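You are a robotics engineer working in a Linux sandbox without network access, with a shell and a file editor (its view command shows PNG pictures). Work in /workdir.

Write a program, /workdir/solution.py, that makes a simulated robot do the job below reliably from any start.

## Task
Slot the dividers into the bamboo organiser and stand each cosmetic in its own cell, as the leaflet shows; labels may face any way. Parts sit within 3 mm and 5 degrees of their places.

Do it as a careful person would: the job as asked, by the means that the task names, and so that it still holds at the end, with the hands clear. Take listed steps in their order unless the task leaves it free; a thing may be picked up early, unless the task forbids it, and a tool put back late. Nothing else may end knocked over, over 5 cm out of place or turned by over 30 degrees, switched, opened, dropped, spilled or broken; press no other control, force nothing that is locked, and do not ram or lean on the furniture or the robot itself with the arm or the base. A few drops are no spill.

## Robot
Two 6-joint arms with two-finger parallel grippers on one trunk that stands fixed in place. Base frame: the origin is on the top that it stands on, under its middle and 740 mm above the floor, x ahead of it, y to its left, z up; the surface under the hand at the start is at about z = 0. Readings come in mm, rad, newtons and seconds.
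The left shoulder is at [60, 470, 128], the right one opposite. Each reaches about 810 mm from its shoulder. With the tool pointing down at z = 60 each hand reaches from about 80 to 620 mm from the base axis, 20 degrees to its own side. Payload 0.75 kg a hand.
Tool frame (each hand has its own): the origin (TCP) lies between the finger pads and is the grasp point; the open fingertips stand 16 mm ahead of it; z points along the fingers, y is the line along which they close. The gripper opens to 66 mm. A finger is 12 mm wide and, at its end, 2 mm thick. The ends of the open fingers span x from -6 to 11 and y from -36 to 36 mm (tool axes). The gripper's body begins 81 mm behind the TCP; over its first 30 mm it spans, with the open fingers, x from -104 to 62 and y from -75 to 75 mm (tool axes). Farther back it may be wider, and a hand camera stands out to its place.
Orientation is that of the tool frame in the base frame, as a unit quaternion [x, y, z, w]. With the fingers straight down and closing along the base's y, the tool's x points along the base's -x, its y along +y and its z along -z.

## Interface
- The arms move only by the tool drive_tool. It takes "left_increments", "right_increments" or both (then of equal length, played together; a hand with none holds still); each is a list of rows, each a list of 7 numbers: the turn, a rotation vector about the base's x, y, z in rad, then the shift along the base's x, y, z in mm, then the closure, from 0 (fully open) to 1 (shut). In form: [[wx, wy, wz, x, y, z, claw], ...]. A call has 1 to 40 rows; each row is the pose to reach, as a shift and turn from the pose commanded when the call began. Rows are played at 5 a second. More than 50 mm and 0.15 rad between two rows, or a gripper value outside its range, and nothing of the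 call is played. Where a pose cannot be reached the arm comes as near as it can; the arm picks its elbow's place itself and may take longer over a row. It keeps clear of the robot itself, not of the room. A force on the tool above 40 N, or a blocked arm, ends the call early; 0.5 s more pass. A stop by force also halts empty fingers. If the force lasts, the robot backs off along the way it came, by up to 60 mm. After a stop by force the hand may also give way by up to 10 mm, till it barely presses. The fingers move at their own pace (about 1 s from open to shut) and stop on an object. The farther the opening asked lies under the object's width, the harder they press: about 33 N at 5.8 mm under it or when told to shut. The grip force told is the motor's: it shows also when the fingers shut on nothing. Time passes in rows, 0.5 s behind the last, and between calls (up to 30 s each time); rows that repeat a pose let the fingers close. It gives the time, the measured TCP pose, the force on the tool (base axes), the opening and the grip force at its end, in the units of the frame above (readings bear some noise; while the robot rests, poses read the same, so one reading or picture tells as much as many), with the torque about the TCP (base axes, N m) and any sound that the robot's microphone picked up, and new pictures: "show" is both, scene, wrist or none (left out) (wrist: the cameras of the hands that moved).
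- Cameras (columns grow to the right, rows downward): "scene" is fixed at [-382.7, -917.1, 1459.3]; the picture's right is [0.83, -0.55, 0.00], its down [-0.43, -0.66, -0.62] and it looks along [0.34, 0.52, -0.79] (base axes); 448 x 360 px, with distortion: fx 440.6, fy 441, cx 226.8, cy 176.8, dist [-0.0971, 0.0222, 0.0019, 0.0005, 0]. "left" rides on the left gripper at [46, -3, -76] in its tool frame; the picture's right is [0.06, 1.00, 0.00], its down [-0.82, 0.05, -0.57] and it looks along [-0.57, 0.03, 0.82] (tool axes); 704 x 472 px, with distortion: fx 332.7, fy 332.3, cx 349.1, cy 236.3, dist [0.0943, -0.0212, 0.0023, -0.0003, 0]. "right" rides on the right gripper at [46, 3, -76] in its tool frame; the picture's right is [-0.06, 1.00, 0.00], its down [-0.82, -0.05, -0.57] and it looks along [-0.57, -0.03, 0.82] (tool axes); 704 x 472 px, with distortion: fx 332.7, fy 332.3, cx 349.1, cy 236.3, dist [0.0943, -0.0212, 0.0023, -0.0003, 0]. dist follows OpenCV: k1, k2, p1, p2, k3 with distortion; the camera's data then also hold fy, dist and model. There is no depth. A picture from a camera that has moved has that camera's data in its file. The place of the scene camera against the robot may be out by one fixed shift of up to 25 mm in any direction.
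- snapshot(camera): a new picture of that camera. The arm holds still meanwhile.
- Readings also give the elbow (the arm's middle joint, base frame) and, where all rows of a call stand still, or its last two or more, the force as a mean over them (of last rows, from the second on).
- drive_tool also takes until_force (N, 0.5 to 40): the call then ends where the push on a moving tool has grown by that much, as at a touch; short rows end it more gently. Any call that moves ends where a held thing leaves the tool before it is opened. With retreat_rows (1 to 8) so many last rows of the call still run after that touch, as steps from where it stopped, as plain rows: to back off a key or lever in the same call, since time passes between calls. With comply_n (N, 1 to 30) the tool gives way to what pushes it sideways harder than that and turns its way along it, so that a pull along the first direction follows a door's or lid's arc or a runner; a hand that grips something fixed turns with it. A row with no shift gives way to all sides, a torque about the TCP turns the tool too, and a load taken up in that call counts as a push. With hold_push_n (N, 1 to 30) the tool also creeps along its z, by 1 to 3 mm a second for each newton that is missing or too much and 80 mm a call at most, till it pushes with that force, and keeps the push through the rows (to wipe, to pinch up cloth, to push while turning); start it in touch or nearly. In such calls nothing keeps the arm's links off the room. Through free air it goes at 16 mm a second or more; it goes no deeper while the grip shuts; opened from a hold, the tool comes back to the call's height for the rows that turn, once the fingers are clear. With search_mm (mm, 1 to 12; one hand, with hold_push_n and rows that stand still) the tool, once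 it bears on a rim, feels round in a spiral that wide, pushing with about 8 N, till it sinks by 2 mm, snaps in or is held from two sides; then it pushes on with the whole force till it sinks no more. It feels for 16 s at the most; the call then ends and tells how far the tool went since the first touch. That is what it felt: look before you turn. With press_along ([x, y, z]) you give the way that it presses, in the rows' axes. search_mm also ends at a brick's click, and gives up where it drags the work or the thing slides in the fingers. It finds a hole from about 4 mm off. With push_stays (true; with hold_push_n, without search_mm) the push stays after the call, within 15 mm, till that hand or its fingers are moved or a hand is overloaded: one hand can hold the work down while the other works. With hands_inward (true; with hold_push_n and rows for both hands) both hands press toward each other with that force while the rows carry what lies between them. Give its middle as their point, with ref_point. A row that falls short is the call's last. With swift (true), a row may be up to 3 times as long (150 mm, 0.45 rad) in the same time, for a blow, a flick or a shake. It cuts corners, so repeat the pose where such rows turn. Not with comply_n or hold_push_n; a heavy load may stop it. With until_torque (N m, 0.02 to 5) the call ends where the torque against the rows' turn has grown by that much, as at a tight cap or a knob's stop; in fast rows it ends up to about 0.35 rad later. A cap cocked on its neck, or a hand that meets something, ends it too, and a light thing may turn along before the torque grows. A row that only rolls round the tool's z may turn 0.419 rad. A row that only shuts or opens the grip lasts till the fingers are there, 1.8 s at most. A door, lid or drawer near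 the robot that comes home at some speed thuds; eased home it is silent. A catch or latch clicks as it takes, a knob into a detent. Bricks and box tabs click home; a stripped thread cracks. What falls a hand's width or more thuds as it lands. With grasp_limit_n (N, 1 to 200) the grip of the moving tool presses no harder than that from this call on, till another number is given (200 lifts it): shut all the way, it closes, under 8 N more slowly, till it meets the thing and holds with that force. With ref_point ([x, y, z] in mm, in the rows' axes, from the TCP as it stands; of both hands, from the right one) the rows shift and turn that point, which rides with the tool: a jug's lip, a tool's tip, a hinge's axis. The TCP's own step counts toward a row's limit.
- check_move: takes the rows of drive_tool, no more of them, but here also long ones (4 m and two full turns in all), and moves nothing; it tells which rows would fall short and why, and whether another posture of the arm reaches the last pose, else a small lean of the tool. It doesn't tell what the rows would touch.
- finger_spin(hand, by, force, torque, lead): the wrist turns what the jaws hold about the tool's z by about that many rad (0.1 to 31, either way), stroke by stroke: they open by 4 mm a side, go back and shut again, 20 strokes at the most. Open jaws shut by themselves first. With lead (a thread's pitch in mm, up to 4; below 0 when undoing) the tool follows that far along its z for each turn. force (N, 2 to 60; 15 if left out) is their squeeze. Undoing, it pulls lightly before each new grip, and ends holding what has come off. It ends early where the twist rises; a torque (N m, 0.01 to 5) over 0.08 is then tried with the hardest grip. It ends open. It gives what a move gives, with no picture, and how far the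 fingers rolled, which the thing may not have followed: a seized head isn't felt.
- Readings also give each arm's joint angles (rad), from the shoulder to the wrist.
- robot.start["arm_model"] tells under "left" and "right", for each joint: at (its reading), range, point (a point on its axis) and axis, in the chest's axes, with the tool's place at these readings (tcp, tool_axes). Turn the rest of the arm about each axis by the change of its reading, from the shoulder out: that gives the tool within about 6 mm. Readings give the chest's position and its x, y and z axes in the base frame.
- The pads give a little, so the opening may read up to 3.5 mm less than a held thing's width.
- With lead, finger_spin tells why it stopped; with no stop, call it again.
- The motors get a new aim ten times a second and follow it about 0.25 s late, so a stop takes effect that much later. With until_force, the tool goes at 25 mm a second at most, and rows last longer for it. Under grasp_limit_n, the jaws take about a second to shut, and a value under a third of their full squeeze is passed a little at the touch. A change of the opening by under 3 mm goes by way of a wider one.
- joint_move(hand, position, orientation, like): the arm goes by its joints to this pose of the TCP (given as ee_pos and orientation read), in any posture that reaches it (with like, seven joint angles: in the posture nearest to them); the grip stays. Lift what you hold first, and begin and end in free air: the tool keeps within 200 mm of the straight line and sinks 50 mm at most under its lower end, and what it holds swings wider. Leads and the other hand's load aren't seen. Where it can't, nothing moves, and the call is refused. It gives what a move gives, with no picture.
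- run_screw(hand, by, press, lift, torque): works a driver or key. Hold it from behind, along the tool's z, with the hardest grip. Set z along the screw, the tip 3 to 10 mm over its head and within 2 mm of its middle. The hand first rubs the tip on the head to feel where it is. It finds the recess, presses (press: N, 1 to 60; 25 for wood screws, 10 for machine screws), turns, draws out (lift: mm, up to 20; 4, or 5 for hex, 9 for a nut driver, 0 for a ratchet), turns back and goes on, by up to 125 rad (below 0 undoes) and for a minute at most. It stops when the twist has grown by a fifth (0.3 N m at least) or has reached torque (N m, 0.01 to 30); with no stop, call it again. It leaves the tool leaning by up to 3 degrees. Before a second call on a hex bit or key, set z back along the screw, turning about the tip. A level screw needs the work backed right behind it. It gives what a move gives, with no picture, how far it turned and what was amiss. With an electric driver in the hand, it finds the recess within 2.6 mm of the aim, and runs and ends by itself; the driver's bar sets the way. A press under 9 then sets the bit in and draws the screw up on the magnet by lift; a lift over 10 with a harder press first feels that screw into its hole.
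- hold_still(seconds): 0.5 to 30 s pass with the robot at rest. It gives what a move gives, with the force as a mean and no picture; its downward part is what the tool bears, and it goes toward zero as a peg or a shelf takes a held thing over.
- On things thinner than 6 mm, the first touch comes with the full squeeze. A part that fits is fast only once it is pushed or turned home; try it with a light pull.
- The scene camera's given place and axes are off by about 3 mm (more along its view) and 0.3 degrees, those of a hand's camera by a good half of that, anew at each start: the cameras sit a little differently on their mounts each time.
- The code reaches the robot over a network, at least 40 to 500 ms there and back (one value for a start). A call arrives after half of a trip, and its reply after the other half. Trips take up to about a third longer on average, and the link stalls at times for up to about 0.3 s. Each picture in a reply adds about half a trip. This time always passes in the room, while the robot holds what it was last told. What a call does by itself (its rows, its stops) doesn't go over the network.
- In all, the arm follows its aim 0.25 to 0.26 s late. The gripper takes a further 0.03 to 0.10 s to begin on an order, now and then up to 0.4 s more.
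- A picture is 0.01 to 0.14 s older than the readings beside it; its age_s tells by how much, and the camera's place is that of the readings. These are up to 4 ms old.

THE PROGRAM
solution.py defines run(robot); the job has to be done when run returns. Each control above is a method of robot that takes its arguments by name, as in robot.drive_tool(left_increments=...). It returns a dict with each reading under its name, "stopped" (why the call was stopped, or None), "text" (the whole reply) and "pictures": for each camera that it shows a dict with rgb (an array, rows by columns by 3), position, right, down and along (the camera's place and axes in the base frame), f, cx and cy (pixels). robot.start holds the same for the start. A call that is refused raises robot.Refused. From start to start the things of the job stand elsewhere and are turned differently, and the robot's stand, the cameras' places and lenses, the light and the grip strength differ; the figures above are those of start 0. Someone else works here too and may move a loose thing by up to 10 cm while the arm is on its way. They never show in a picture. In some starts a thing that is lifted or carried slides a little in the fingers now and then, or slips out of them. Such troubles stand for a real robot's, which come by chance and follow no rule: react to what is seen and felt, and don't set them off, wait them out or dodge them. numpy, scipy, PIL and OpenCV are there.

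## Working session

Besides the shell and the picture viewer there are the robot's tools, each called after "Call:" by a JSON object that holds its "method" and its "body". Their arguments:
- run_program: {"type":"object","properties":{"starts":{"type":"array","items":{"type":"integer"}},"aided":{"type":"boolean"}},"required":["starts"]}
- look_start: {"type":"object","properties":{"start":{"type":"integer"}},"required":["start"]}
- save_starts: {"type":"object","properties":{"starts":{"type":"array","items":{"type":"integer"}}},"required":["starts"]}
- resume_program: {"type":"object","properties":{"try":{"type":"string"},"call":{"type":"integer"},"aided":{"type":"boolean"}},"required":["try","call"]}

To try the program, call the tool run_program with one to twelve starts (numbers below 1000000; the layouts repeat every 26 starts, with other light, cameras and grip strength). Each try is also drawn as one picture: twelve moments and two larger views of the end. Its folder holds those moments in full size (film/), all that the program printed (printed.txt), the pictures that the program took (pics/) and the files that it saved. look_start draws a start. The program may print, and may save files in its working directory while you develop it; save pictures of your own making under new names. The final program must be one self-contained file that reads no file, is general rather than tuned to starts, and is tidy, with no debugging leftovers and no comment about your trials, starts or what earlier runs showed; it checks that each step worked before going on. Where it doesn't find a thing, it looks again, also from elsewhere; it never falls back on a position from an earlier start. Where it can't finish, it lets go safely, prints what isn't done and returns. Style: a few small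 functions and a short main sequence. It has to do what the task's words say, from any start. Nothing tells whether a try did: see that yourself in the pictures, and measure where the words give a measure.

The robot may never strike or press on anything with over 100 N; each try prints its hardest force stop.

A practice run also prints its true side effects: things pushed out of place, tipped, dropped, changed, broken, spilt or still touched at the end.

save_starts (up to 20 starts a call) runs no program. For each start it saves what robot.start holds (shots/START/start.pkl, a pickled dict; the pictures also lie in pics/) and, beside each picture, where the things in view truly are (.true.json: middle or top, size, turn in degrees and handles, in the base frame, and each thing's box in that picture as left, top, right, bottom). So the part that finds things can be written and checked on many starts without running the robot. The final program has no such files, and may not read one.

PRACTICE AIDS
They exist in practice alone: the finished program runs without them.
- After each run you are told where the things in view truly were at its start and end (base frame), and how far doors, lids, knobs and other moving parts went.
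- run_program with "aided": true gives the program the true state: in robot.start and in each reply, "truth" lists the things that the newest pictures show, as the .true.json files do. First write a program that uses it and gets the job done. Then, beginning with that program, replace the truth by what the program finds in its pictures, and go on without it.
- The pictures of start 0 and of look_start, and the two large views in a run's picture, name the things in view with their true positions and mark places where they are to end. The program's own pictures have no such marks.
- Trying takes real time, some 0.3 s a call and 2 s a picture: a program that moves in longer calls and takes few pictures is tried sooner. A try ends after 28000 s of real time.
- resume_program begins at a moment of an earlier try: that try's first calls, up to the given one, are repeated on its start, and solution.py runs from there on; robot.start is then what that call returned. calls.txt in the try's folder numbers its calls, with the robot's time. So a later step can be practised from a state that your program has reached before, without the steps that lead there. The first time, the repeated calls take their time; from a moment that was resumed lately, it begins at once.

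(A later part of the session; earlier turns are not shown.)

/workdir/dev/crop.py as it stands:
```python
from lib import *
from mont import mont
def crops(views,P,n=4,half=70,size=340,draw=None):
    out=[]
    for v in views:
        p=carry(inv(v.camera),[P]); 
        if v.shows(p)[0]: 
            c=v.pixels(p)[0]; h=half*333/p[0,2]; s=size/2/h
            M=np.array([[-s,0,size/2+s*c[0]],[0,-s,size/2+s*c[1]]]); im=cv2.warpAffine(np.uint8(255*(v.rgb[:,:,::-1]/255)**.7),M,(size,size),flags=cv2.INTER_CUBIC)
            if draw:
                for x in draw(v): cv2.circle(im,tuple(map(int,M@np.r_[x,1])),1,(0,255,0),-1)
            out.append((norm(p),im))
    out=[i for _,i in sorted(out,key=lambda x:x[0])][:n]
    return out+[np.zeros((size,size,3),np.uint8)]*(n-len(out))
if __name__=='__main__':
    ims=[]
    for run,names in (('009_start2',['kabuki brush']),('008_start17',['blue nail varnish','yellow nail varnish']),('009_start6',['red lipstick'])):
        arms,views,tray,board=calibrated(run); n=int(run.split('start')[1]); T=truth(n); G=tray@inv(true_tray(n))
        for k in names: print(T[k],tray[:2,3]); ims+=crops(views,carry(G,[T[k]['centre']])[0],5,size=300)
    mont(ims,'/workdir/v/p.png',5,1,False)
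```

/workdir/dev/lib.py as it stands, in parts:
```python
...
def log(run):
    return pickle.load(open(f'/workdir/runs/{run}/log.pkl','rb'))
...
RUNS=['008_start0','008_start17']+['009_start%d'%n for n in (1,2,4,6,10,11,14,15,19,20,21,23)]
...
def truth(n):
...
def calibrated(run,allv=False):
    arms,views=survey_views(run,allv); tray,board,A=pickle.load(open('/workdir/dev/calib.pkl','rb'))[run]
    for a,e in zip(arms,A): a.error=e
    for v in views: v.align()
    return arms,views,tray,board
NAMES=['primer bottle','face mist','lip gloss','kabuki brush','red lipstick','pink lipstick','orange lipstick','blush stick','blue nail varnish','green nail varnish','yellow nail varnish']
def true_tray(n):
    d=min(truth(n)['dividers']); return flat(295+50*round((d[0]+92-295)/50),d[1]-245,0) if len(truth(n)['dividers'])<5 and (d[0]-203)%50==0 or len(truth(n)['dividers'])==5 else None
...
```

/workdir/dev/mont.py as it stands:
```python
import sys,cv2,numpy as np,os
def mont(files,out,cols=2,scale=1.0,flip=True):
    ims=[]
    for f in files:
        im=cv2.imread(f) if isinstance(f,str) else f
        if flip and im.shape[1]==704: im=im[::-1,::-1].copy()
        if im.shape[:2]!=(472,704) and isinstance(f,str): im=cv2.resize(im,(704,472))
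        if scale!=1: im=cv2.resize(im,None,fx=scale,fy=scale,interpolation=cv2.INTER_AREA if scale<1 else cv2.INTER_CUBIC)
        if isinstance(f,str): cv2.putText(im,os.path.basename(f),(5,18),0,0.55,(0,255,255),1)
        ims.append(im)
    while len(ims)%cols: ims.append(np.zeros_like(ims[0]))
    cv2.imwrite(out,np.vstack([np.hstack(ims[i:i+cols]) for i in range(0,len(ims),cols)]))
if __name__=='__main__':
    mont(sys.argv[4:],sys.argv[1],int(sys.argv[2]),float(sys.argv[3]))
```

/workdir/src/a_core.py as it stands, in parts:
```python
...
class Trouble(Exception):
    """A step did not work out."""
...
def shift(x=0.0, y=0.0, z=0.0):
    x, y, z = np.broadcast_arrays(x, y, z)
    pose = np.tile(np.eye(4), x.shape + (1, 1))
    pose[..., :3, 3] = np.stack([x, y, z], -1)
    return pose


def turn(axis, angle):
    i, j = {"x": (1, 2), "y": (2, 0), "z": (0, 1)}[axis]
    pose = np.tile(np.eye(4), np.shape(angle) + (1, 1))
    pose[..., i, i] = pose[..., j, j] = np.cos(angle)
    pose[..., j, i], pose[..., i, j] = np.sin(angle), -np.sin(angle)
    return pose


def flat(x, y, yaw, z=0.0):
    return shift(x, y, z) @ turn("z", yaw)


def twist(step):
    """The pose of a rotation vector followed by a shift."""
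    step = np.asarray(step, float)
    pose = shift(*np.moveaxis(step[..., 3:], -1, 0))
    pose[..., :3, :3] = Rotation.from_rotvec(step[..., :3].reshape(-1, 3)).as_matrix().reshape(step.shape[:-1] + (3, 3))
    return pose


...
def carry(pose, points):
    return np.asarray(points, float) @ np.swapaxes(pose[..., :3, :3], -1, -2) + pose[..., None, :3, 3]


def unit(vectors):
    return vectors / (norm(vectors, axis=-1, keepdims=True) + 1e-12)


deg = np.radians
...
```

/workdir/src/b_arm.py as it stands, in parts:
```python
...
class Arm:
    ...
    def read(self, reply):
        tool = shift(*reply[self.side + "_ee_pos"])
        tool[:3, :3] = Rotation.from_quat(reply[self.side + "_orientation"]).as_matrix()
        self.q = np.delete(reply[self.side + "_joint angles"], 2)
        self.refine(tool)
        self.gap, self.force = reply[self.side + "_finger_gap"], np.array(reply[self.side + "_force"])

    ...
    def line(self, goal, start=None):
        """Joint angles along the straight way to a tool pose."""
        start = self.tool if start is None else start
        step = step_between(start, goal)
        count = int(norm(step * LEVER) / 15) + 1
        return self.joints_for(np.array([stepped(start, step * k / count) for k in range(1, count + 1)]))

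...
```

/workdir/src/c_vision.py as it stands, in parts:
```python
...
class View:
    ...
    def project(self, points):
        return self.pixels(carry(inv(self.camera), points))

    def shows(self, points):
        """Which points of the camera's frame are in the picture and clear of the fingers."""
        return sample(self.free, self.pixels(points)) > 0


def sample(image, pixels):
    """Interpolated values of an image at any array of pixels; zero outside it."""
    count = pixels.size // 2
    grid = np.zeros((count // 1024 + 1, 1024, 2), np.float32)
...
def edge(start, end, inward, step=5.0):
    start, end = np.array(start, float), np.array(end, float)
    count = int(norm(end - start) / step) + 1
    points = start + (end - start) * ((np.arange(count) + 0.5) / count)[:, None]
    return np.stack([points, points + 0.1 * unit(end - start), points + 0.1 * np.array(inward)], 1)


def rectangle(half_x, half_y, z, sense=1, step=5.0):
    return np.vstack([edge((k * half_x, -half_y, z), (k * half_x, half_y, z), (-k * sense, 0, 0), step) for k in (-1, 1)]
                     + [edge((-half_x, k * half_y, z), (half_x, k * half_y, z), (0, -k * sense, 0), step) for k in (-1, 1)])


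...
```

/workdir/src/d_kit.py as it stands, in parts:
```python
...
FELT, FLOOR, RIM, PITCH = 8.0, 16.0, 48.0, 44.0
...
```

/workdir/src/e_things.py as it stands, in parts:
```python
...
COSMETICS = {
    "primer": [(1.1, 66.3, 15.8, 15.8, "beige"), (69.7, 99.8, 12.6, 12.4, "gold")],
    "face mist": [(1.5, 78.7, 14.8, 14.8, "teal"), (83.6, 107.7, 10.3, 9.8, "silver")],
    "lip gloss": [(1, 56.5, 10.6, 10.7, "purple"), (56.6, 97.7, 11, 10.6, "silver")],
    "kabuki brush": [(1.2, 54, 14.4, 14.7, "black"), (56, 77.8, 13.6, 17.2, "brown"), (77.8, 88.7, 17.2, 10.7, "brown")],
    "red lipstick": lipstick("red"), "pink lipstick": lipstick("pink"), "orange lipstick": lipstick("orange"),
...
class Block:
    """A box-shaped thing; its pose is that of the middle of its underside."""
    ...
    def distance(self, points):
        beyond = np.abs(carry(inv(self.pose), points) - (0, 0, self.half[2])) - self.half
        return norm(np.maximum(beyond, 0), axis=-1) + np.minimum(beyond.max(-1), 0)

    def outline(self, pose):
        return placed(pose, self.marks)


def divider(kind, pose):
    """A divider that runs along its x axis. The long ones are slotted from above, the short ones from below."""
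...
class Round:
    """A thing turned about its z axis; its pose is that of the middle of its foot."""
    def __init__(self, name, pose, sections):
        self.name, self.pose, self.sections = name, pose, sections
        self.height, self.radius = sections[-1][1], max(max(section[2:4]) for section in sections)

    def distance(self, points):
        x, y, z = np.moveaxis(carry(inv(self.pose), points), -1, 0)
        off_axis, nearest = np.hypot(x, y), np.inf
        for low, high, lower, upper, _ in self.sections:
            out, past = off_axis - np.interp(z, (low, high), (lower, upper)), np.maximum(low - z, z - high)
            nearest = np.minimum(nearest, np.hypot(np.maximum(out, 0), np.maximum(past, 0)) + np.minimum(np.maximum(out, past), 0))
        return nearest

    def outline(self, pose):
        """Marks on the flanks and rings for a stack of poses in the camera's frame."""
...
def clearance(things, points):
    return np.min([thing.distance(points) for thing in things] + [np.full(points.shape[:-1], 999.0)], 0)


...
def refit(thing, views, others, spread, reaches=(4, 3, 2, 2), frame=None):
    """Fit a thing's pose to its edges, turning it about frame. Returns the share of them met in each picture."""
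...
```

View /workdir/v/p.png

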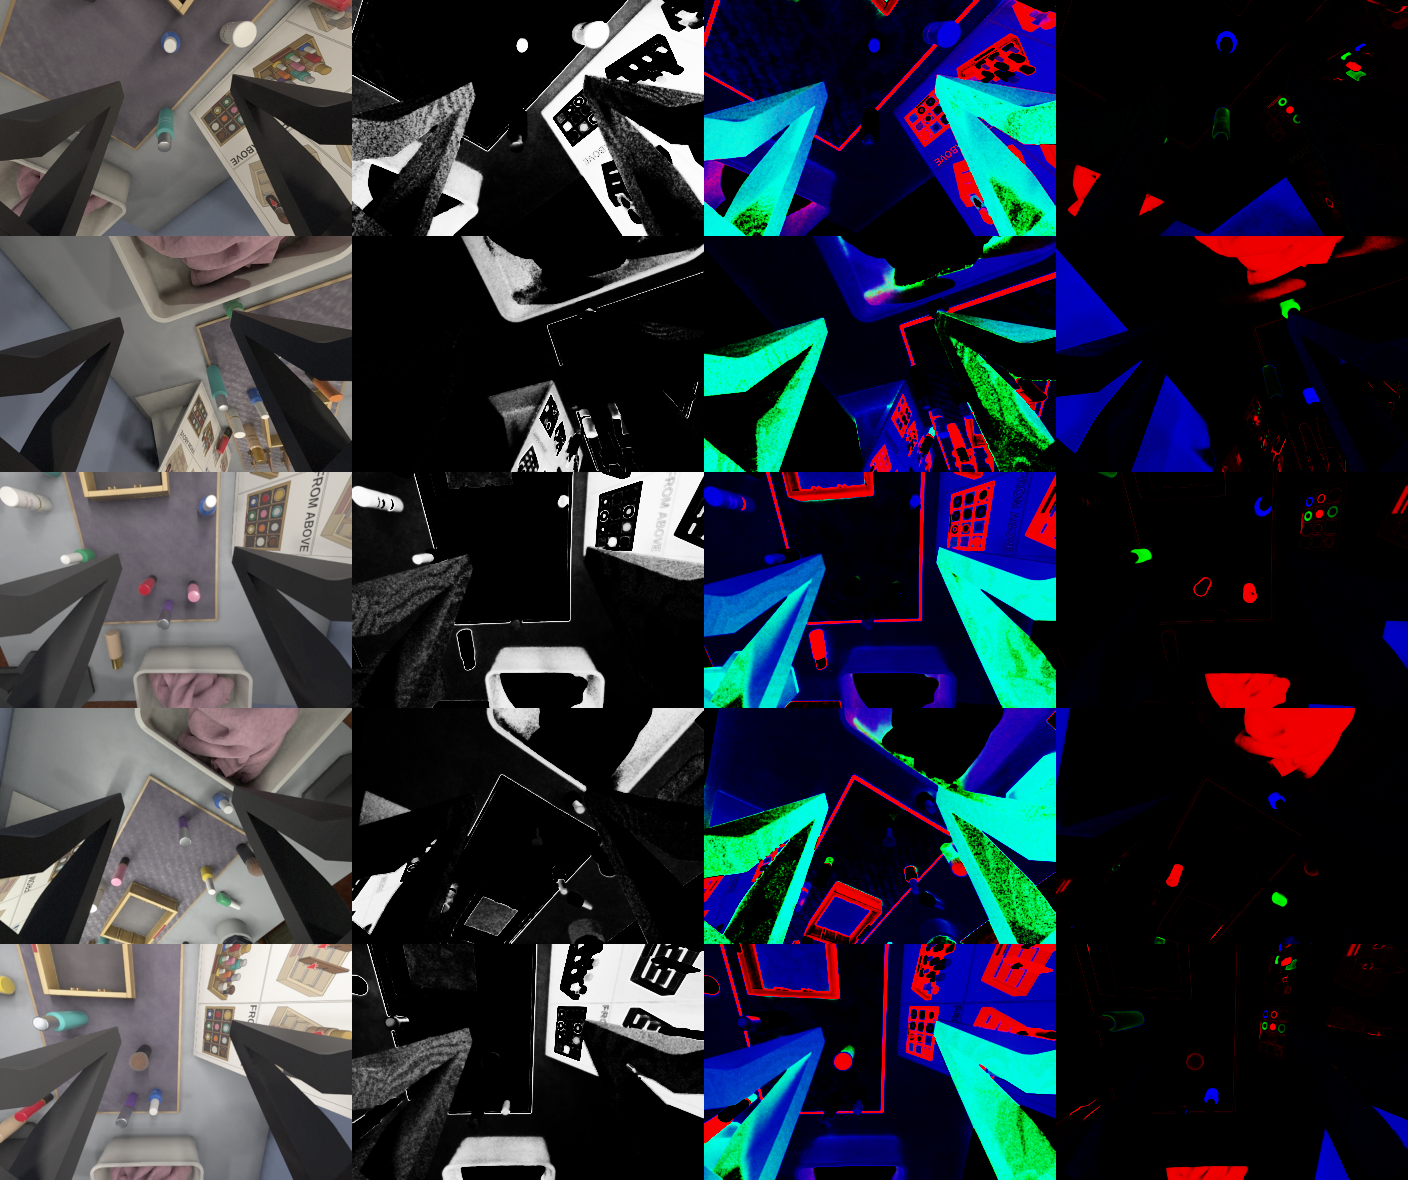

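```bash
cd /workdir && python - <<'E'
open('src/f_colour.py','w').write('''# ---------------------------------------------------------------- colours

# Redness, blueness and brightness of each colour, and the spread of its brightness. The first three are backgrounds.
COLOURS = {"felt": (0.06, 0.13, 4.6, 0.35), "table": (-0.03, 0.08, 5.1, 0.25), "wall": (-0.13, 0.33, 4.6, 0.4),
           "beige": (0.2, -0.19, 4.75, 0.4), "gold": (0.28, -0.68, 4.4, 0.5), "teal": (-0.61, 0.02, 4.55, 0.4),
           "silver": (0.03, 0.06, 4.8, 0.6), "purple": (0.33, 0.69, 4.25, 0.4), "black": (0.05, 0.07, 3.5, 0.3),
           "brown": (0.27, -0.13, 4.3, 0.4), "red": (1.2, 0.2, 4.25, 0.4), "pink": (0.52, 0.24, 5.0, 0.4),
           "orange": (0.65, -0.52, 4.6, 0.4), "white": (0.01, 0.0, 5.3, 0.45), "green": (-0.66, -0.32, 4.4, 0.4),
           "yellow": (0.15, -0.87, 4.8, 0.4), "blue": (-0.33, 0.64, 4.4, 0.4)}


def tints(view, board):
    """Redness, blueness and brightness of a picture, balanced on the felt and the table."""
    logs = np.log(view.rgb + 8)
    raw = np.dstack([logs[..., 0] - logs[..., 1], logs[..., 2] - logs[..., 1], logs.mean(2)])
    x, y = np.mgrid[-300:200:6, -420:420:6].reshape(2, -1)
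    felt = (np.abs(x) < 140) & (np.abs(y) < 360)
    ground = carry(inv(view.camera) @ board, np.c_[x, y, FELT * felt])
    cast = sample(raw, view.pixels(ground)) - np.where(felt[:, None], (0.06, 0.13, 4.72), (-0.03, 0.08, 5.21))
    return raw - np.median(np.vstack([cast[view.shows(ground)], (0, -0.06, -0.3)]), 0).astype(np.float32)


def likeness(view, backdrops):
    """For each pixel of the halved picture, how much it looks like each colour; it counts less on the backdrops."""
    red, blue, light = np.moveaxis(cv2.pyrDown(view.tints), -1, 0)
    odds = []
    for a, b, level, spread in COLOURS.values():
        strength = float(np.hypot(a, b))
        fade, hue = ((red - a) * a + (blue - b) * b) / strength, (red * b - blue * a) / strength
        widths = 0.25 * strength + 0.025, 0.08 * strength + 0.035, spread
        odds.append(np.exp(-0.5 * sum((miss / width) ** 2 for miss, width in zip((fade, hue, light - level), widths))) / float(np.prod(widths)))
    odds, weight = np.dstack(odds), np.full(red.shape, 255, np.uint8)
    for block in backdrops:
        corners = carry(inv(view.camera) @ block.pose, (np.mgrid[-1:1:7j, -1:1:7j, 0:2:7j].reshape(3, -1).T * block.half))
        if (corners[:, 2] > 10).any():
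            cv2.fillConvexPoly(weight, cv2.convexHull(np.int32(view.pixels(corners[corners[:, 2] > 10]) / 2)), 110)
    return np.uint8(weight[..., None] * odds / (odds + odds[..., :3].sum(2, keepdims=True) + 4))


def colour_match(thing, poses, views):
    """How well each pose explains the pictures: the thing's colours within its outline and not beside it."""
    tops, radii, names = zip(*((high, (lower + upper) / 2, colour) for _, high, lower, upper, colour in thing.sections))
    colours, z = np.array([list(COLOURS).index(name) for name in names]), np.linspace(3, thing.height - 3, 12)
    radius = np.array(radii)[np.searchsorted(tops[:-1], z)]
    offsets, total, count = radius[:, None] * [-1, -0.6, 0.6, 1] + [-4, 0, 0, 4], np.zeros(len(poses)), 12
    for view in views:
        local = inv(view.camera) @ poses
        points, axis = carry(local, z[:, None] * [0, 0, 1]), local[:, None, :3, 2]
        side = np.cross(axis, unit(points))
        met = z - radius * (axis * unit(points)).sum(-1) / (norm(side, axis=-1) + 0.01)
        pixels = view.pixels(points[:, :, None] + unit(side)[:, :, None] * offsets[..., None])
        column, row = np.moveaxis(np.clip(pixels + 0.5, 0, np.array(view.free.shape[::-1]) - 1).astype(int), -1, 0)
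        like, seen = view.likeness[row // 2, column // 2, colours[np.searchsorted(tops[:-1], met), None]], view.free[row, column]
        total, count = total + ((like * seen) @ [-0.6, 1, 1, -0.6]).sum(1) / 255, count + seen[..., 1:3].sum((1, 2))
    return total / count


def colour_votes(views, spots):
    """How much the pictures agree on each colour at each spot."""
    votes, voters = np.zeros((len(spots), len(COLOURS)), np.float32), np.full(len(spots), 2)
    for view in views:
        local = carry(inv(view.camera), spots)
        seen = view.shows(local)
        column, row = (view.pixels(local[seen]) / 2).astype(int).T
        votes[seen] += view.likeness[row, column] - 0.8 * cv2.blur(view.likeness, (41, 41))[row, column]
        voters += seen
    return votes / voters[:, None]
''')
import os; os.remove('src/f_find.py')
open('src/g_scene.py','w').write('''# ---------------------------------------------------------------- the scene

class Scene:
    """What is known of the table: the fixtures, and where each loose thing is."""

    def __init__(self, arms, views):
        self.tray, self.board = calibrate(arms, views)
        sheet = [edge((-60, y, 0), (-60, y, 300), (0, -y / 210, 0), 10) for y in (-210, 210)] + [edge((-60, -210, 0), (-60, 210, 0), (0, 0, 1), 10)]
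        lip = np.vstack([rectangle(121, 90, 6, step=6), rectangle(114, 83, 6, -1, step=6)])
        leaflet = Block("leaflet", self.board @ shift(172, 0, 5.7) @ turn("y", deg(30)) @ shift(60), (120, 420, 300), np.vstack(sheet))
        rim = Block("tub", self.board @ shift(74, -519, 84), (242, 180, 6), lip[(np.abs(lip[:, 0, :2]) < (96, 65)).any(1)])
        for thing in leaflet, rim:
            refit(thing, views, [], (0, 0, 0.02, 4, 4, 0), (7, 5, 3, 2))
        self.backdrops = [leaflet, rim] + [Block("tub", rim.pose @ shift(z=-84), size) for size in ((228, 166, 90), (200, 140, 135))]
        self.floors = [Block("table", shift(z=-100), (4000, 4000, 100)), Block("board", self.board, (289, 730, FELT)),
                       Block("organiser", self.tray, (144, 188, FLOOR))]
        self.fixtures = self.backdrops + self.floors + [
            Block("organiser", self.tray @ shift(x, y), (144 if y else 8, 188 if x else 8, RIM)) for x, y in ((68, 0), (-68, 0), (0, 90), (0, -90))] + [
            Block("wall", self.board @ shift(y=680), (2000, 200, 1500)), Round("trunk", shift(), [(0, 700, 52, 52, None)])]
        self.loose = []

    def others(self, *things):
        return [other for other in self.fixtures + self.loose if other not in things]

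    def study(self, view):
        view.tints = tints(view, self.board)
        view.likeness = likeness(view, self.backdrops)
        return view

    def ground(self, points):
        """The height of whatever a thing would stand on there."""
        return np.max([(np.abs(carry(inv(floor.pose), points)[..., :2]) < floor.half[:2]).all(-1) * (floor.pose[2, 3] + floor.height)
                       for floor in self.floors], 0)

    def grounded(self, thing, poses):
        """The poses of a cosmetic let down to the ground, and made upright where they nearly are."""
        middle = shift(z=thing.height / 2)
        upright = shift(*(poses @ middle)[:, :3, 3].T) @ inv(middle)
        poses = np.where(leaning(poses)[:, None, None] < deg(12), upright, poses)
        heights, radii = np.vstack([((low, lower), (high, upper)) for low, high, lower, upper, _ in thing.sections]).T
        rings = carry(poses, np.r_[0, heights[1:], 0][:-1, None] * [0, 0, 1])
        return shift(z=(self.ground(rings) + radii * np.sin(leaning(poses))[:, None] - rings[..., 2]).max(1)) @ poses

    def best_pose(self, thing, poses, views):
        """The pose that best matches a cosmetic's colours, after some rounds of shaking the best of the given ones."""
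        chance, middle, others = np.random.default_rng(0), shift(z=thing.height / 2), self.others(thing)
        for size in 0.7 ** np.arange(6):
            poses = self.grounded(thing, poses)
            room = clearance(others, carry(poses, np.linspace(10, thing.height - 10, 5)[:, None] * [0, 0, 1])).min(1)
            scores = colour_match(thing, poses, views) - 0.02 * np.maximum(7 - room, 0) - 0.06 * (leaning(poses) > 0.01)
            best = poses[scores.argmax()]
            shakes = chance.normal(size=(100, 6)) * [0.2, 0.2, 0, 5, 5, 5] * size * (np.arange(100) > 0)[:, None]
            poses = best @ middle @ twist(shakes) @ inv(middle)
        return scores.max(), best

    def pin_down(self, thing, views, reaches=(6, 4, 3, 2)):
        """Fit a cosmetic to its edges; returns the share of them that were met."""
        spread = (0, 0, 0, 3, 3, 0) if leaning(thing.pose) < 0.01 else (0.1, 0.1, 0.1, 3, 3, 1.5)
        return refit(thing, views, self.others(thing), spread, reaches).mean()

    def find_cosmetic(self, thing, spots, votes, views):
        """Look for a cosmetic, standing, lying or leaning, at the spots that have its colour. Returns how sure it is."""
        low, high, *_, colour = thing.sections[thing.name.endswith("lipstick")]
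        votes = votes[:, list(COLOURS).index(colour)] - 999 * (clearance(self.loose, spots) < 3)
        attitudes = [turn("z", deg(yaw)) @ turn("y", deg(tilt)) for tilt in (0, 25, 45, 65, 90) for yaw in range(0, 360, 20 if tilt else 360)]
        seats, guesses = (np.array(attitudes)[:, None] @ shift(z=-np.linspace(low + 6, high - 6, 4))).reshape(-1, 4, 4), []
        for _ in range(5):
            spot = spots[votes.argmax()]
            votes[norm(spots - spot, axis=1) < 35] = -np.inf
            near = [view for view in views if view.shows(carry(inv(view.camera), spot + 20 * np.eye(4, 3))).any()]
            guesses.append(self.best_pose(thing, shift(*spot) @ seats, near))
        found = []
        for score, thing.pose in sorted(guesses, key=lambda guess: -guess[0])[:3]:
            found.append((score + self.pin_down(thing, views), score, thing.pose))
        sureness, score, thing.pose = max(found, key=lambda one: one[0])
        thing.dbg = found
        return sureness

    def find_dividers(self, views):
        """The dividers that stand on the board, the long ones first."""
        across, along = np.arange(-150, 150.0), np.arange(-370, 370.0)
        grid = carry(self.board, np.stack(np.broadcast_arrays(across, along[:, None], FELT + 32), -1))
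        wood, seen = 0, 0.5
        for view in views:
            pixels = view.project(grid)
            warmth = np.clip((view.tints[..., 0] - view.tints[..., 1] - 0.1) / 0.3, 0, 1)
            wood, seen = wood + sample(warmth * view.free, pixels), seen + sample(view.free, pixels)
        wood, found = np.float32((wood / seen) ** 3 * (clearance(self.fixtures, grid) > 15)), []
        for kind, length in [("long", 171)] * 2 + [("short", 127)] * 3:
            score = 1.3 * cv2.blur(wood, (5, length)) - 0.3 * cv2.blur(wood, (5, length + 30))
            row, column = np.unravel_index(score.argmax(), score.shape)
            wood[:, max(column - 15, 0):column + 16] = 0
            found.append(divider(kind, self.board @ flat(across[column], along[row], deg(90), FELT)))
        for thing in found:
            if refit(thing, views, found + self.fixtures, (0, 0, 0.02, 2, 5, 0), (6, 4, 3, 2, 2)).mean() < 0.35:
                raise Trouble(f"a {thing.name} is not to be seen")
        return found


def leaning(pose):
    return np.arccos(np.clip(pose[..., 2, 2], -1, 1))
''')
E
cat > dev/u7.py <<'E'
from lib import *
import time
KEY=dict(zip(COSMETICS,NAMES)); allr={}
for run in (sys.argv[1:] or RUNS):
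    n=int(run.split('start')[1]); arms,views,tray,board=calibrated(run); T=truth(n); G=tray@inv(true_tray(n)); t=time.time()
    calibrate=lambda a,v:(tray,board); S=Scene(arms,views)
    for v in views: S.study(v)
    S.loose=S.find_dividers(views); t1=time.time()
    spots=np.mgrid[20:660:6, -520:400:6, 9:100:8].reshape(3, -1).T.astype(float); spots=spots[clearance(S.others(),spots)>4]
    votes=colour_votes(views,spots); t2=time.time(); line=[]
    for name in sorted(COSMETICS,key=lambda n:n in('primer','kabuki brush','blush stick')):
        th=Round(name,None,COSMETICS[name]); s=S.find_cosmetic(th,spots,votes,views); S.loose.append(th); tr=T.get(KEY[name]); found=th.dbg
        c=carry(inv(G)@th.pose,[(0,0,th.height/2)])[0]
        if tr is None: continue
        e=norm(c-tr['centre']); other=max([0]+[s for s,_,p in found if norm(carry(p,[(0,0,th.height/2)])[0]-carry(th.pose,[(0,0,th.height/2)])[0])>25])
        de=np.degrees(leaning(th.pose))-tr['tilt']; sc=max(found,key=lambda f:f[0])[1]
        allr.setdefault(name,[]).append((e,s,other,s-sc))
        if e>2 or abs(de)>3 or s<other+.2 or s-sc<.55: line.append('%s e%.1f t%d dt%.0f s%.2f/%.2f sh%.2f;'%(name[:5],e,tr['tilt'],de,s,other,s-sc))
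    print(run,'%.1f %.1f %.1f'%(t1-t,t2-t1,time.time()-t2),*line)
for k,a in allr.items(): a=np.array(a); print(k,np.median(a,0),a.min(0),a.max(0))
E
cd dev && python u7.py
```

```text
008_start0 4.0 0.5 7.8
008_start17 3.3 0.5 8.1
009_start1 3.2 0.5 8.1
009_start2 3.3 0.6 8.4
009_start4 3.5 0.5 8.3
009_start6 3.6 0.6 8.3
009_start10 3.3 0.5 8.3
009_start11 3.5 0.5 8.2
009_start14 3.7 0.6 8.1 green e27.9 t0 dt99 s0.62/0.00 sh0.30; blush e407.7 t0 dt0 s0.63/0.00 sh0.25;
009_start15 3.4 0.7 8.3
009_start19 3.6 0.7 7.8
009_start20 3.5 0.6 8.1 pink  e3.3 t90 dt3 s1.27/0.84 sh0.59;
009_start21 3.5 0.6 8.0
009_start23 3.4 0.6 8.0 green e3.1 t0 dt16 s0.63/0.62 sh0.38; prime e674.3 t0 dt33 s0.47/0.47 sh0.31;
face mist [0.21 1.35 0.   0.79] [0.18 1.27 0.   0.73] [0.65 1.46 0.   0.85]
lip gloss [0.34 1.22 0.41 0.76] [0.21 1.07 0.   0.58] [0.73 1.34 0.59 0.85]
red lipstick [0.39 1.46 0.   0.84] [0.21 1.14 0.   0.75] [1.16 1.64 0.54 0.89]
pink lipstick [0.41 1.57 0.35 0.82] [0.2  1.27 0.   0.59] [3.26 1.67 1.   0.86]
orange lipstick [0.37 1.53 0.53 0.84] [0.21 1.39 0.41 0.82] [0.73 1.64 0.62 0.87]
blue nail varnish [0.26 1.28 0.   0.87] [0.2  1.14 0.   0.72] [0.99 1.37 0.69 0.9 ]
green nail varnish [0.56 1.3  0.21 0.79] [0.21 0.62 0.   0.3 ] [27.92  1.44  0.66  0.88]
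yellow nail varnish [0.35 1.28 0.34 0.81] [0.2  1.11 0.   0.67] [0.92 1.38 0.68 0.91]
primer [0.28 1.53 0.62 0.79] [0.13 0.47 0.42 0.31] [674.26   1.66   0.79   0.85]
kabuki brush [1.67 1.4  0.5  0.71] [0.66 1.03 0.32 0.68] [1.87 1.5  0.68 0.75]
blush stick [0.33 1.25 0.46 0.71] [0.22 0.63 0.   0.25] [407.66   1.39   0.93   0.79]
```

```bash
cd /workdir && cat > dev/u9.py <<'E'
from lib import *
from crop import *
ims=[]
for run,names in (('009_start14',['green nail varnish','blush stick']),('009_start23',['green nail varnish','primer bottle'])):
    arms,views,tray,board=calibrated(run); n=int(run.split('start')[1]); T=truth(n); G=tray@inv(true_tray(n))
    for k in names: print(T[k],tray[:2,3]); ims+=crops(views,carry(G,[T[k]['centre']])[0],7,size=210)
mont(ims,'/workdir/v/p.png',7,1,False)
E
cd dev && python u9.py
```

```text
{'name': 'green nail varnish', 'centre': [124.0, 175.0, 37.0], 'size': [30.0, 30.0, 74.0], 'yaw': 96.0, 'tilt': 0, 'foot_top_z': [0.0, 74.0]} [340.48  72.49]
{'name': 'blush stick', 'centre': [401.0, -90.0, 43.0], 'size': [29.0, 29.0, 70.0], 'yaw': 75.0, 'tilt': 0, 'foot_top_z': [8.0, 78.0], 'box': [-20, 126, 30, 179]} [340.48  72.49]
{'name': 'green nail varnish', 'centre': [249.0, -168.0, 45.0], 'size': [30.0, 30.0, 74.0], 'yaw': -12.0, 'tilt': 0, 'foot_top_z': [8.0, 82.0]} [294.63  22.32]
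{'name': 'primer bottle', 'centre': [82.0, -354.0, 50.0], 'size': [32.0, 32.0, 100.0], 'yaw': -105.0, 'tilt': 0, 'foot_top_z': [0.0, 100.0]} [294.63  22.32]
```

View /workdir/v/p.png

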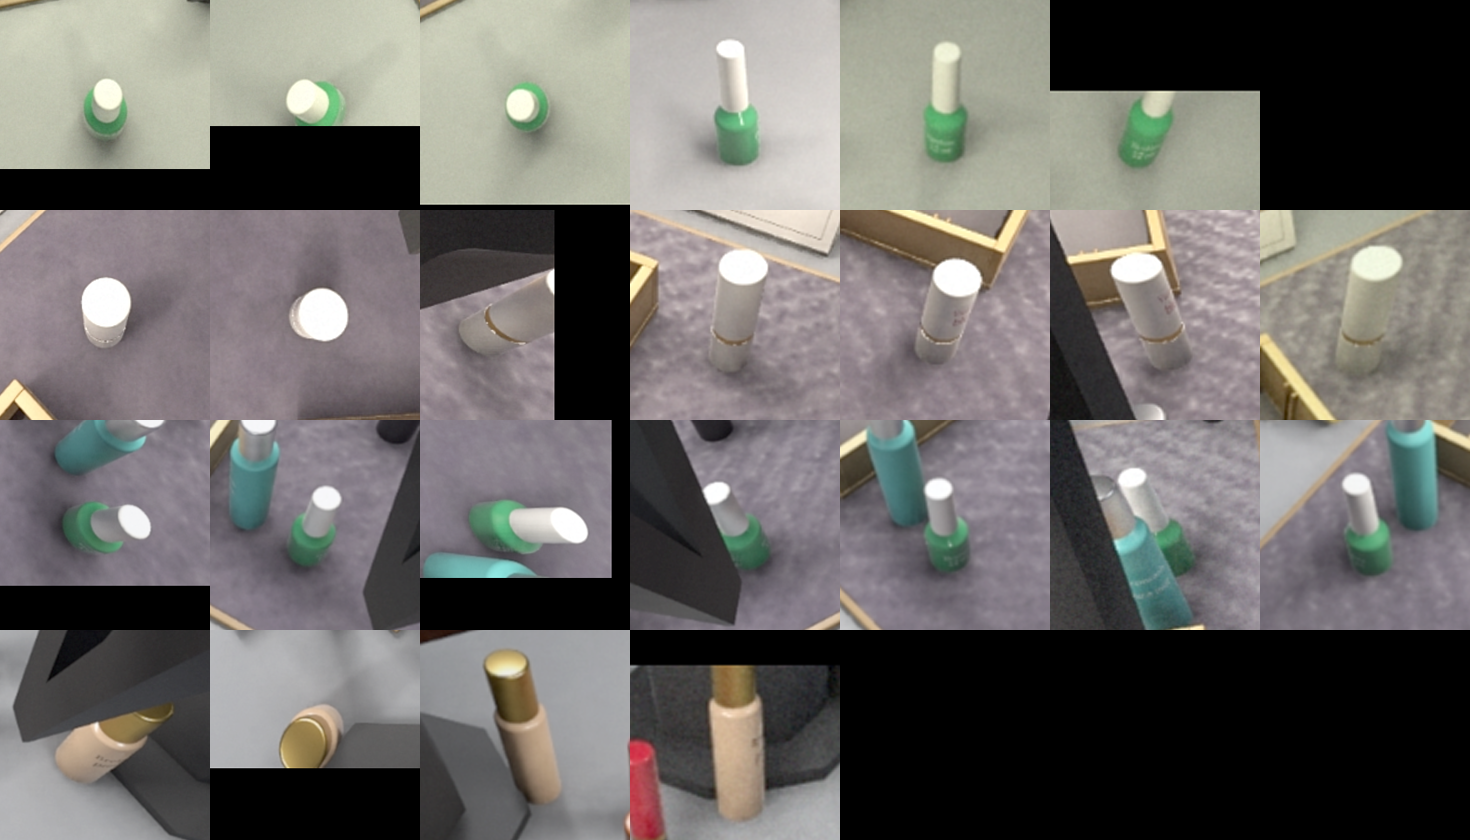

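```bash
cd /workdir && python - <<'E'
s=open('src/f_colour.py').read()
old=s[s.index('def colour_match('):s.index('    for view in views:\n        local = inv(view.camera) @ poses')]
s=s.replace(old,'''def colour_at(thing, z):
    """The numbers of a cosmetic's colours at these heights."""
    numbers = np.array([list(COLOURS).index(section[4]) for section in thing.sections])
    return numbers[np.searchsorted([section[1] for section in thing.sections[:-1]], z)]


def colour_match(thing, poses, views):
    """How well each pose explains the pictures: the thing's colours within its outline and not beside it."""
    z = np.linspace(3, thing.height - 3, 12)
    radius = np.interp(z, *thing.profile)
    offsets, total, count = radius[:, None] * [-1, -0.6, 0.6, 1] + [-4, 0, 0, 4], np.zeros(len(poses)), 12
''')
s=s.replace("colours[np.searchsorted(tops[:-1], met), None]]","colour_at(thing, met)[..., None]]")
s=s[:s.index('def colour_votes')]+'''def colour_votes(views, spots):
    """How much the pictures agree that a patch of each colour is at each spot."""
    votes, voters = np.zeros((*spots.shape[:-1], len(COLOURS)), np.float32), np.full(spots.shape[:-1], 2)
    for view in views:
        local = carry(inv(view.camera), spots)
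        seen = view.shows(local)
        column, row = (view.pixels(local[seen]) / 2).astype(int).T
        patches = cv2.morphologyEx(view.likeness, cv2.MORPH_OPEN, np.ones((5, 5)))
        votes[seen] += patches[row, column] - 0.8 * cv2.blur(patches, (41, 41))[row, column]
        voters += seen
    return votes / voters[..., None]


def peaks(spots, votes, count):
    """The spots with the most votes, well apart."""
    for _ in range(count):
        best = spots[np.unravel_index(votes.argmax(), votes.shape)]
        votes = np.where(norm(spots - best, axis=-1) < 35, -np.inf, votes)
        yield best
'''
open('src/f_colour.py','w').write(s)
s=open('src/e_things.py').read()
s=s.replace("""        self.height, self.radius = sections[-1][1], max(max(section[2:4]) for section in sections)
""","""        self.profile = np.vstack([((low, lower), (high, upper)) for low, high, lower, upper, _ in sections]).T
        self.height, self.radius = self.profile.max(1)
""")
open('src/e_things.py','w').write(s)
s=open('src/g_scene.py').read()
s=s.replace("""        heights, radii = np.vstack([((low, lower), (high, upper)) for low, high, lower, upper, _ in thing.sections]).T
        rings = carry(poses, np.r_[0, heights[1:], 0][:-1, None] * [0, 0, 1])
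        return shift(z=(self.ground(rings) + radii * np.sin""","""        rings = carry(poses, np.r_[0, thing.profile[0, 1:]][:, None] * [0, 0, 1])
        return shift(z=(self.ground(rings) + thing.profile[1] * np.sin""")
s=s.replace(" - 0.06 * (leaning(poses) > 0.01)","")
s=s.replace("""            shakes = chance.normal(size=(100, 6)) * [0.2, 0.2, 0, 5, 5, 5] * size * (np.arange(100) > 0)[:, None]
""","""            sway = 0.2 * (leaning(best) > 0.01)
            shakes = chance.normal(size=(80, 6)) * [sway, sway, 0, 5, 5, 5] * size * (np.arange(80) > 0)[:, None]
""")
old=s[s.index("        low, high, *_, colour = thing.sections[thing"):s.index("        found = []\n        for score, thing.pose")]
s=s.replace(old,'''        levels = np.flatnonzero(spots[0, 0, :, 2] < thing.height)
        standing = votes[:, :, levels, colour_at(thing, spots[0, 0, levels, 2] - FELT / 2)].sum(-1)
        low, high = thing.sections[thing.name.endswith("lipstick")][:2]
        attitudes = turn("z", deg(np.arange(0, 360, 20.0)))[:, None] @ turn("y", deg([25, 45, 65, 90]))
        seats = (attitudes[:, :, None] @ shift(z=-np.linspace(low + 6, high - 6, 4))).reshape(-1, 4, 4)
        starts = [shift(*spot)[None] for spot in peaks(spots[:, :, 0], standing, 3)]
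        starts += [shift(*spot) @ seats for spot in peaks(spots[:, :, :6], votes[:, :, :6, colour_at(thing, low + 1)], 3)]
        guesses = [self.best_pose(thing, poses, [view for view in views if view.covers(poses[:, :3, 3].mean(0))]) for poses in starts]
''')
s=s.replace("""        thing.dbg = found
""","""        thing.dbg = found
        votes[thing.distance(spots) < 4] = 0
""")
open('src/g_scene.py','w').write(s)
s=open('src/c_vision.py').read()
s=s.replace('''        return sample(self.free, self.pixels(points)) > 0
''','''        return sample(self.free, self.pixels(points)) > 0

    def covers(self, place):
        """Whether the picture shows anything close above a place."""
        return self.shows(carry(inv(self.camera), place + np.mgrid[-20:21:40, -20:21:40, 0:61:30].reshape(3, -1).T)).any()
''')
open('src/c_vision.py','w').write(s)
s=open('dev/u7.py').read()
s=s.replace("""np.mgrid[20:660:6, -520:400:6, 9:100:8].reshape(3, -1).T.astype(float); spots=spots[clearance(S.others(),spots)>4]""","np.moveaxis(np.mgrid[20:660:6., -520:400:6, 12:100:8],0,-1)").replace("votes=colour_votes(views,spots);","votes=colour_votes(views,spots)*(clearance(S.others(),spots)>3)[...,None];")
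open('dev/u7.py','w').write(s)
E
cd dev && export OMP_NUM_THREADS=1 OPENBLAS_NUM_THREADS=1 && python u7.py
```

```text
008_start0 3.7 0.7 6.9
008_start17 3.3 0.5 7.1
009_start1 3.4 0.5 7.2
009_start2 3.4 0.7 7.0 kabuk e16.7 t50 dt-50 s0.68/0.56 sh0.25;
009_start4 3.4 0.6 7.0
009_start6 3.4 0.7 7.4
009_start10 3.3 0.5 7.4
009_start11 3.3 0.6 7.3
009_start14 3.5 0.6 6.6 blush e402.5 t0 dt24 s0.78/0.49 sh0.37;
009_start15 3.6 0.5 6.9 blush e4.1 t90 dt0 s1.30/1.00 sh0.67;
009_start19 2.9 0.6 7.5
009_start20 3.4 0.6 6.7 pink  e3.4 t90 dt3 s1.31/0.79 sh0.60;
009_start21 3.2 0.7 6.6 blue  e0.2 t0 dt0 s1.30/1.23 sh0.89;
009_start23 3.2 0.5 5.8
face mist [0.21 1.35 0.   0.79] [0.18 1.27 0.   0.73] [0.81 1.46 0.   0.85]
lip gloss [0.33 1.22 0.   0.76] [0.2  1.08 0.   0.59] [0.74 1.34 0.72 0.85]
red lipstick [0.39 1.45 0.   0.85] [0.21 1.2  0.   0.75] [1.16 1.64 0.62 0.89]
pink lipstick [0.41 1.57 0.   0.82] [0.2  1.31 0.   0.6 ] [3.4  1.67 1.26 0.86]
orange lipstick [0.37 1.52 0.56 0.84] [0.21 1.4  0.47 0.82] [0.73 1.64 0.6  0.87]
blue nail varnish [0.25 1.28 0.6  0.86] [0.2  1.14 0.   0.71] [0.98 1.36 1.23 0.9 ]
green nail varnish [0.47 1.3  0.   0.8 ] [0.21 1.15 0.   0.73] [0.91 1.52 0.75 0.88]
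yellow nail varnish [0.35 1.31 0.62 0.82] [0.2  1.12 0.   0.67] [0.9  1.42 0.9  0.91]
primer [0.28 1.56 0.   0.8 ] [0.13 1.4  0.   0.75] [0.95 1.73 0.89 0.85]
kabuki brush [1.68 1.4  0.49 0.71] [1.65 0.68 0.   0.25] [16.72  1.51  0.89  0.75]
blush stick [0.43 1.23 0.   0.71] [0.23 0.78 0.   0.37] [402.53   1.39   1.     0.75]
```

```bash
cd /workdir && cat > dev/u10.py <<'E'
from lib import *
from crop import *
KEY=dict(zip(COSMETICS,NAMES)); ims=[]
for run,name in (('009_start2','kabuki brush'),('009_start14','blush stick'),('009_start15','blush stick'),('009_start20','pink lipstick')):
    n=int(run.split('start')[1]); arms,views,tray,board=calibrated(run); T=truth(n); G=tray@inv(true_tray(n))
    calibrate=lambda a,v:(tray,board); S=Scene(arms,views)
    for v in views: S.study(v)
    spots=np.moveaxis(np.mgrid[20:660:6., -520:400:6, 12:100:8],0,-1); votes=colour_votes(views,spots)*(clearance(S.others(),spots)>3)[...,None]
    th=Round(name,None,COSMETICS[name]); c=carry(G,[T[KEY[name]]['centre']])[0]
    col=colour_at(th,5); print(name,c,'votes near',votes[...,col][norm(spots-c,axis=-1)<25].max(),[(p,votes[...,col][norm(spots-p,axis=-1)<1]) for p in peaks(spots[:,:,:6],votes[:,:,:6,col],4)])
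    S.find_cosmetic(th,spots,votes,views)
    for s,sc,p in th.dbg: print('  %.2f %.2f'%(s,sc),carry(p,[(0,0,th.height/2)])[0],p[:3,2])
    if n==14: print(np.array([sample(v.tints,v.project(c[None]))[0] for v in views if v.shows(carry(inv(v.camera),[c]))[0]]))
    ims+=crops(views,c,5,55,size=280,draw=lambda v:v.pixels(th.outline((inv(v.camera)@th.pose)[None])[0,:,0]))
mont(ims,'/workdir/v/p.png',5,1,False)
E
cd dev && python u10.py
```

```text
kabuki brush [ 448.97 -382.8    40.  ] votes near 44.32499694824219 [(array([ 122., -424.,   28.]), array([83.92])), (array([  86., -412.,   12.]), array([78.76])), (array([  44., -412.,   12.]), array([71.76])), (array([ 140., -454.,   12.]), array([61.75]))]
  0.68 0.43 [ 448.03 -398.84   44.35] [ 0. -0.  1.]
  0.56 0.41 [  82.52 -423.68   30.17] [-0.94  0.04 -0.33]
  0.46 0.39 [  73.77 -453.52   29.59] [-0.12 -0.9  -0.42]
blush stick [398.04 -84.95  43.  ] votes near 54.42000122070313 [(array([542., 302.,  28.]), array([91.44])), (array([ 338., -316.,   44.]), array([76.88])), (array([122., 176.,  44.]), array([62.13])), (array([ 230., -166.,   52.]), array([58.58]))]
  0.77 0.41 [539.74 291.76  36.85] [-0.22 -0.35  0.91]
  0.63 0.38 [542.88 296.01  34.8 ] [0. 0. 1.]
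  0.61 0.29 [ 334.28 -311.43   36.59] [ 0.38 -0.15  0.91]
[[ 0.03  0.05  4.9 ]
 [ 0.02  0.05  5.2 ]
 [ 0.01  0.06  4.81]
 [ 0.03  0.04  4.74]
 [-0.06  0.1   5.66]
 [-0.06  0.08  5.62]
 [ 0.01  0.05  4.93]
 [ 0.02  0.13  4.55]
 [ 0.01  0.11  4.6 ]]
blush stick [ 275.99 -387.18   14.  ] votes near 144.0 [(array([ 278., -358.,   28.]), array([151.08])), (array([ 278., -394.,   20.]), array([128.48])), (array([554., 242.,  12.]), array([76.13])), (array([ 302., -370.,   52.]), array([73.86]))]
  1.29 0.63 [ 275.56 -383.17   14.89] [ 0.02  1.   -0.  ]
  1.01 0.58 [ 284.8  -369.38   33.65] [ 0.41 -0.29  0.87]
  0.75 0.39 [ 279.1  -362.95   34.8 ] [0. 0. 1.]
pink lipstick [ 89.08 123.73  11.  ] votes near 64.45714024135044 [(array([404., -52.,  36.]), array([146.2])), (array([ 566., -196.,   12.]), array([122.88])), (array([464., -46.,  12.]), array([94.17])), (array([116., 128.,  12.]), array([87.89]))]
  1.31 0.71 [ 86.1  122.31  10.2 ] [-0.99 -0.13 -0.05]
  1.30 0.70 [ 86.34 122.27  10.19] [-0.99 -0.13 -0.06]
  0.79 0.46 [ 86.68 122.9   37.8 ] [0. 0. 1.]
```

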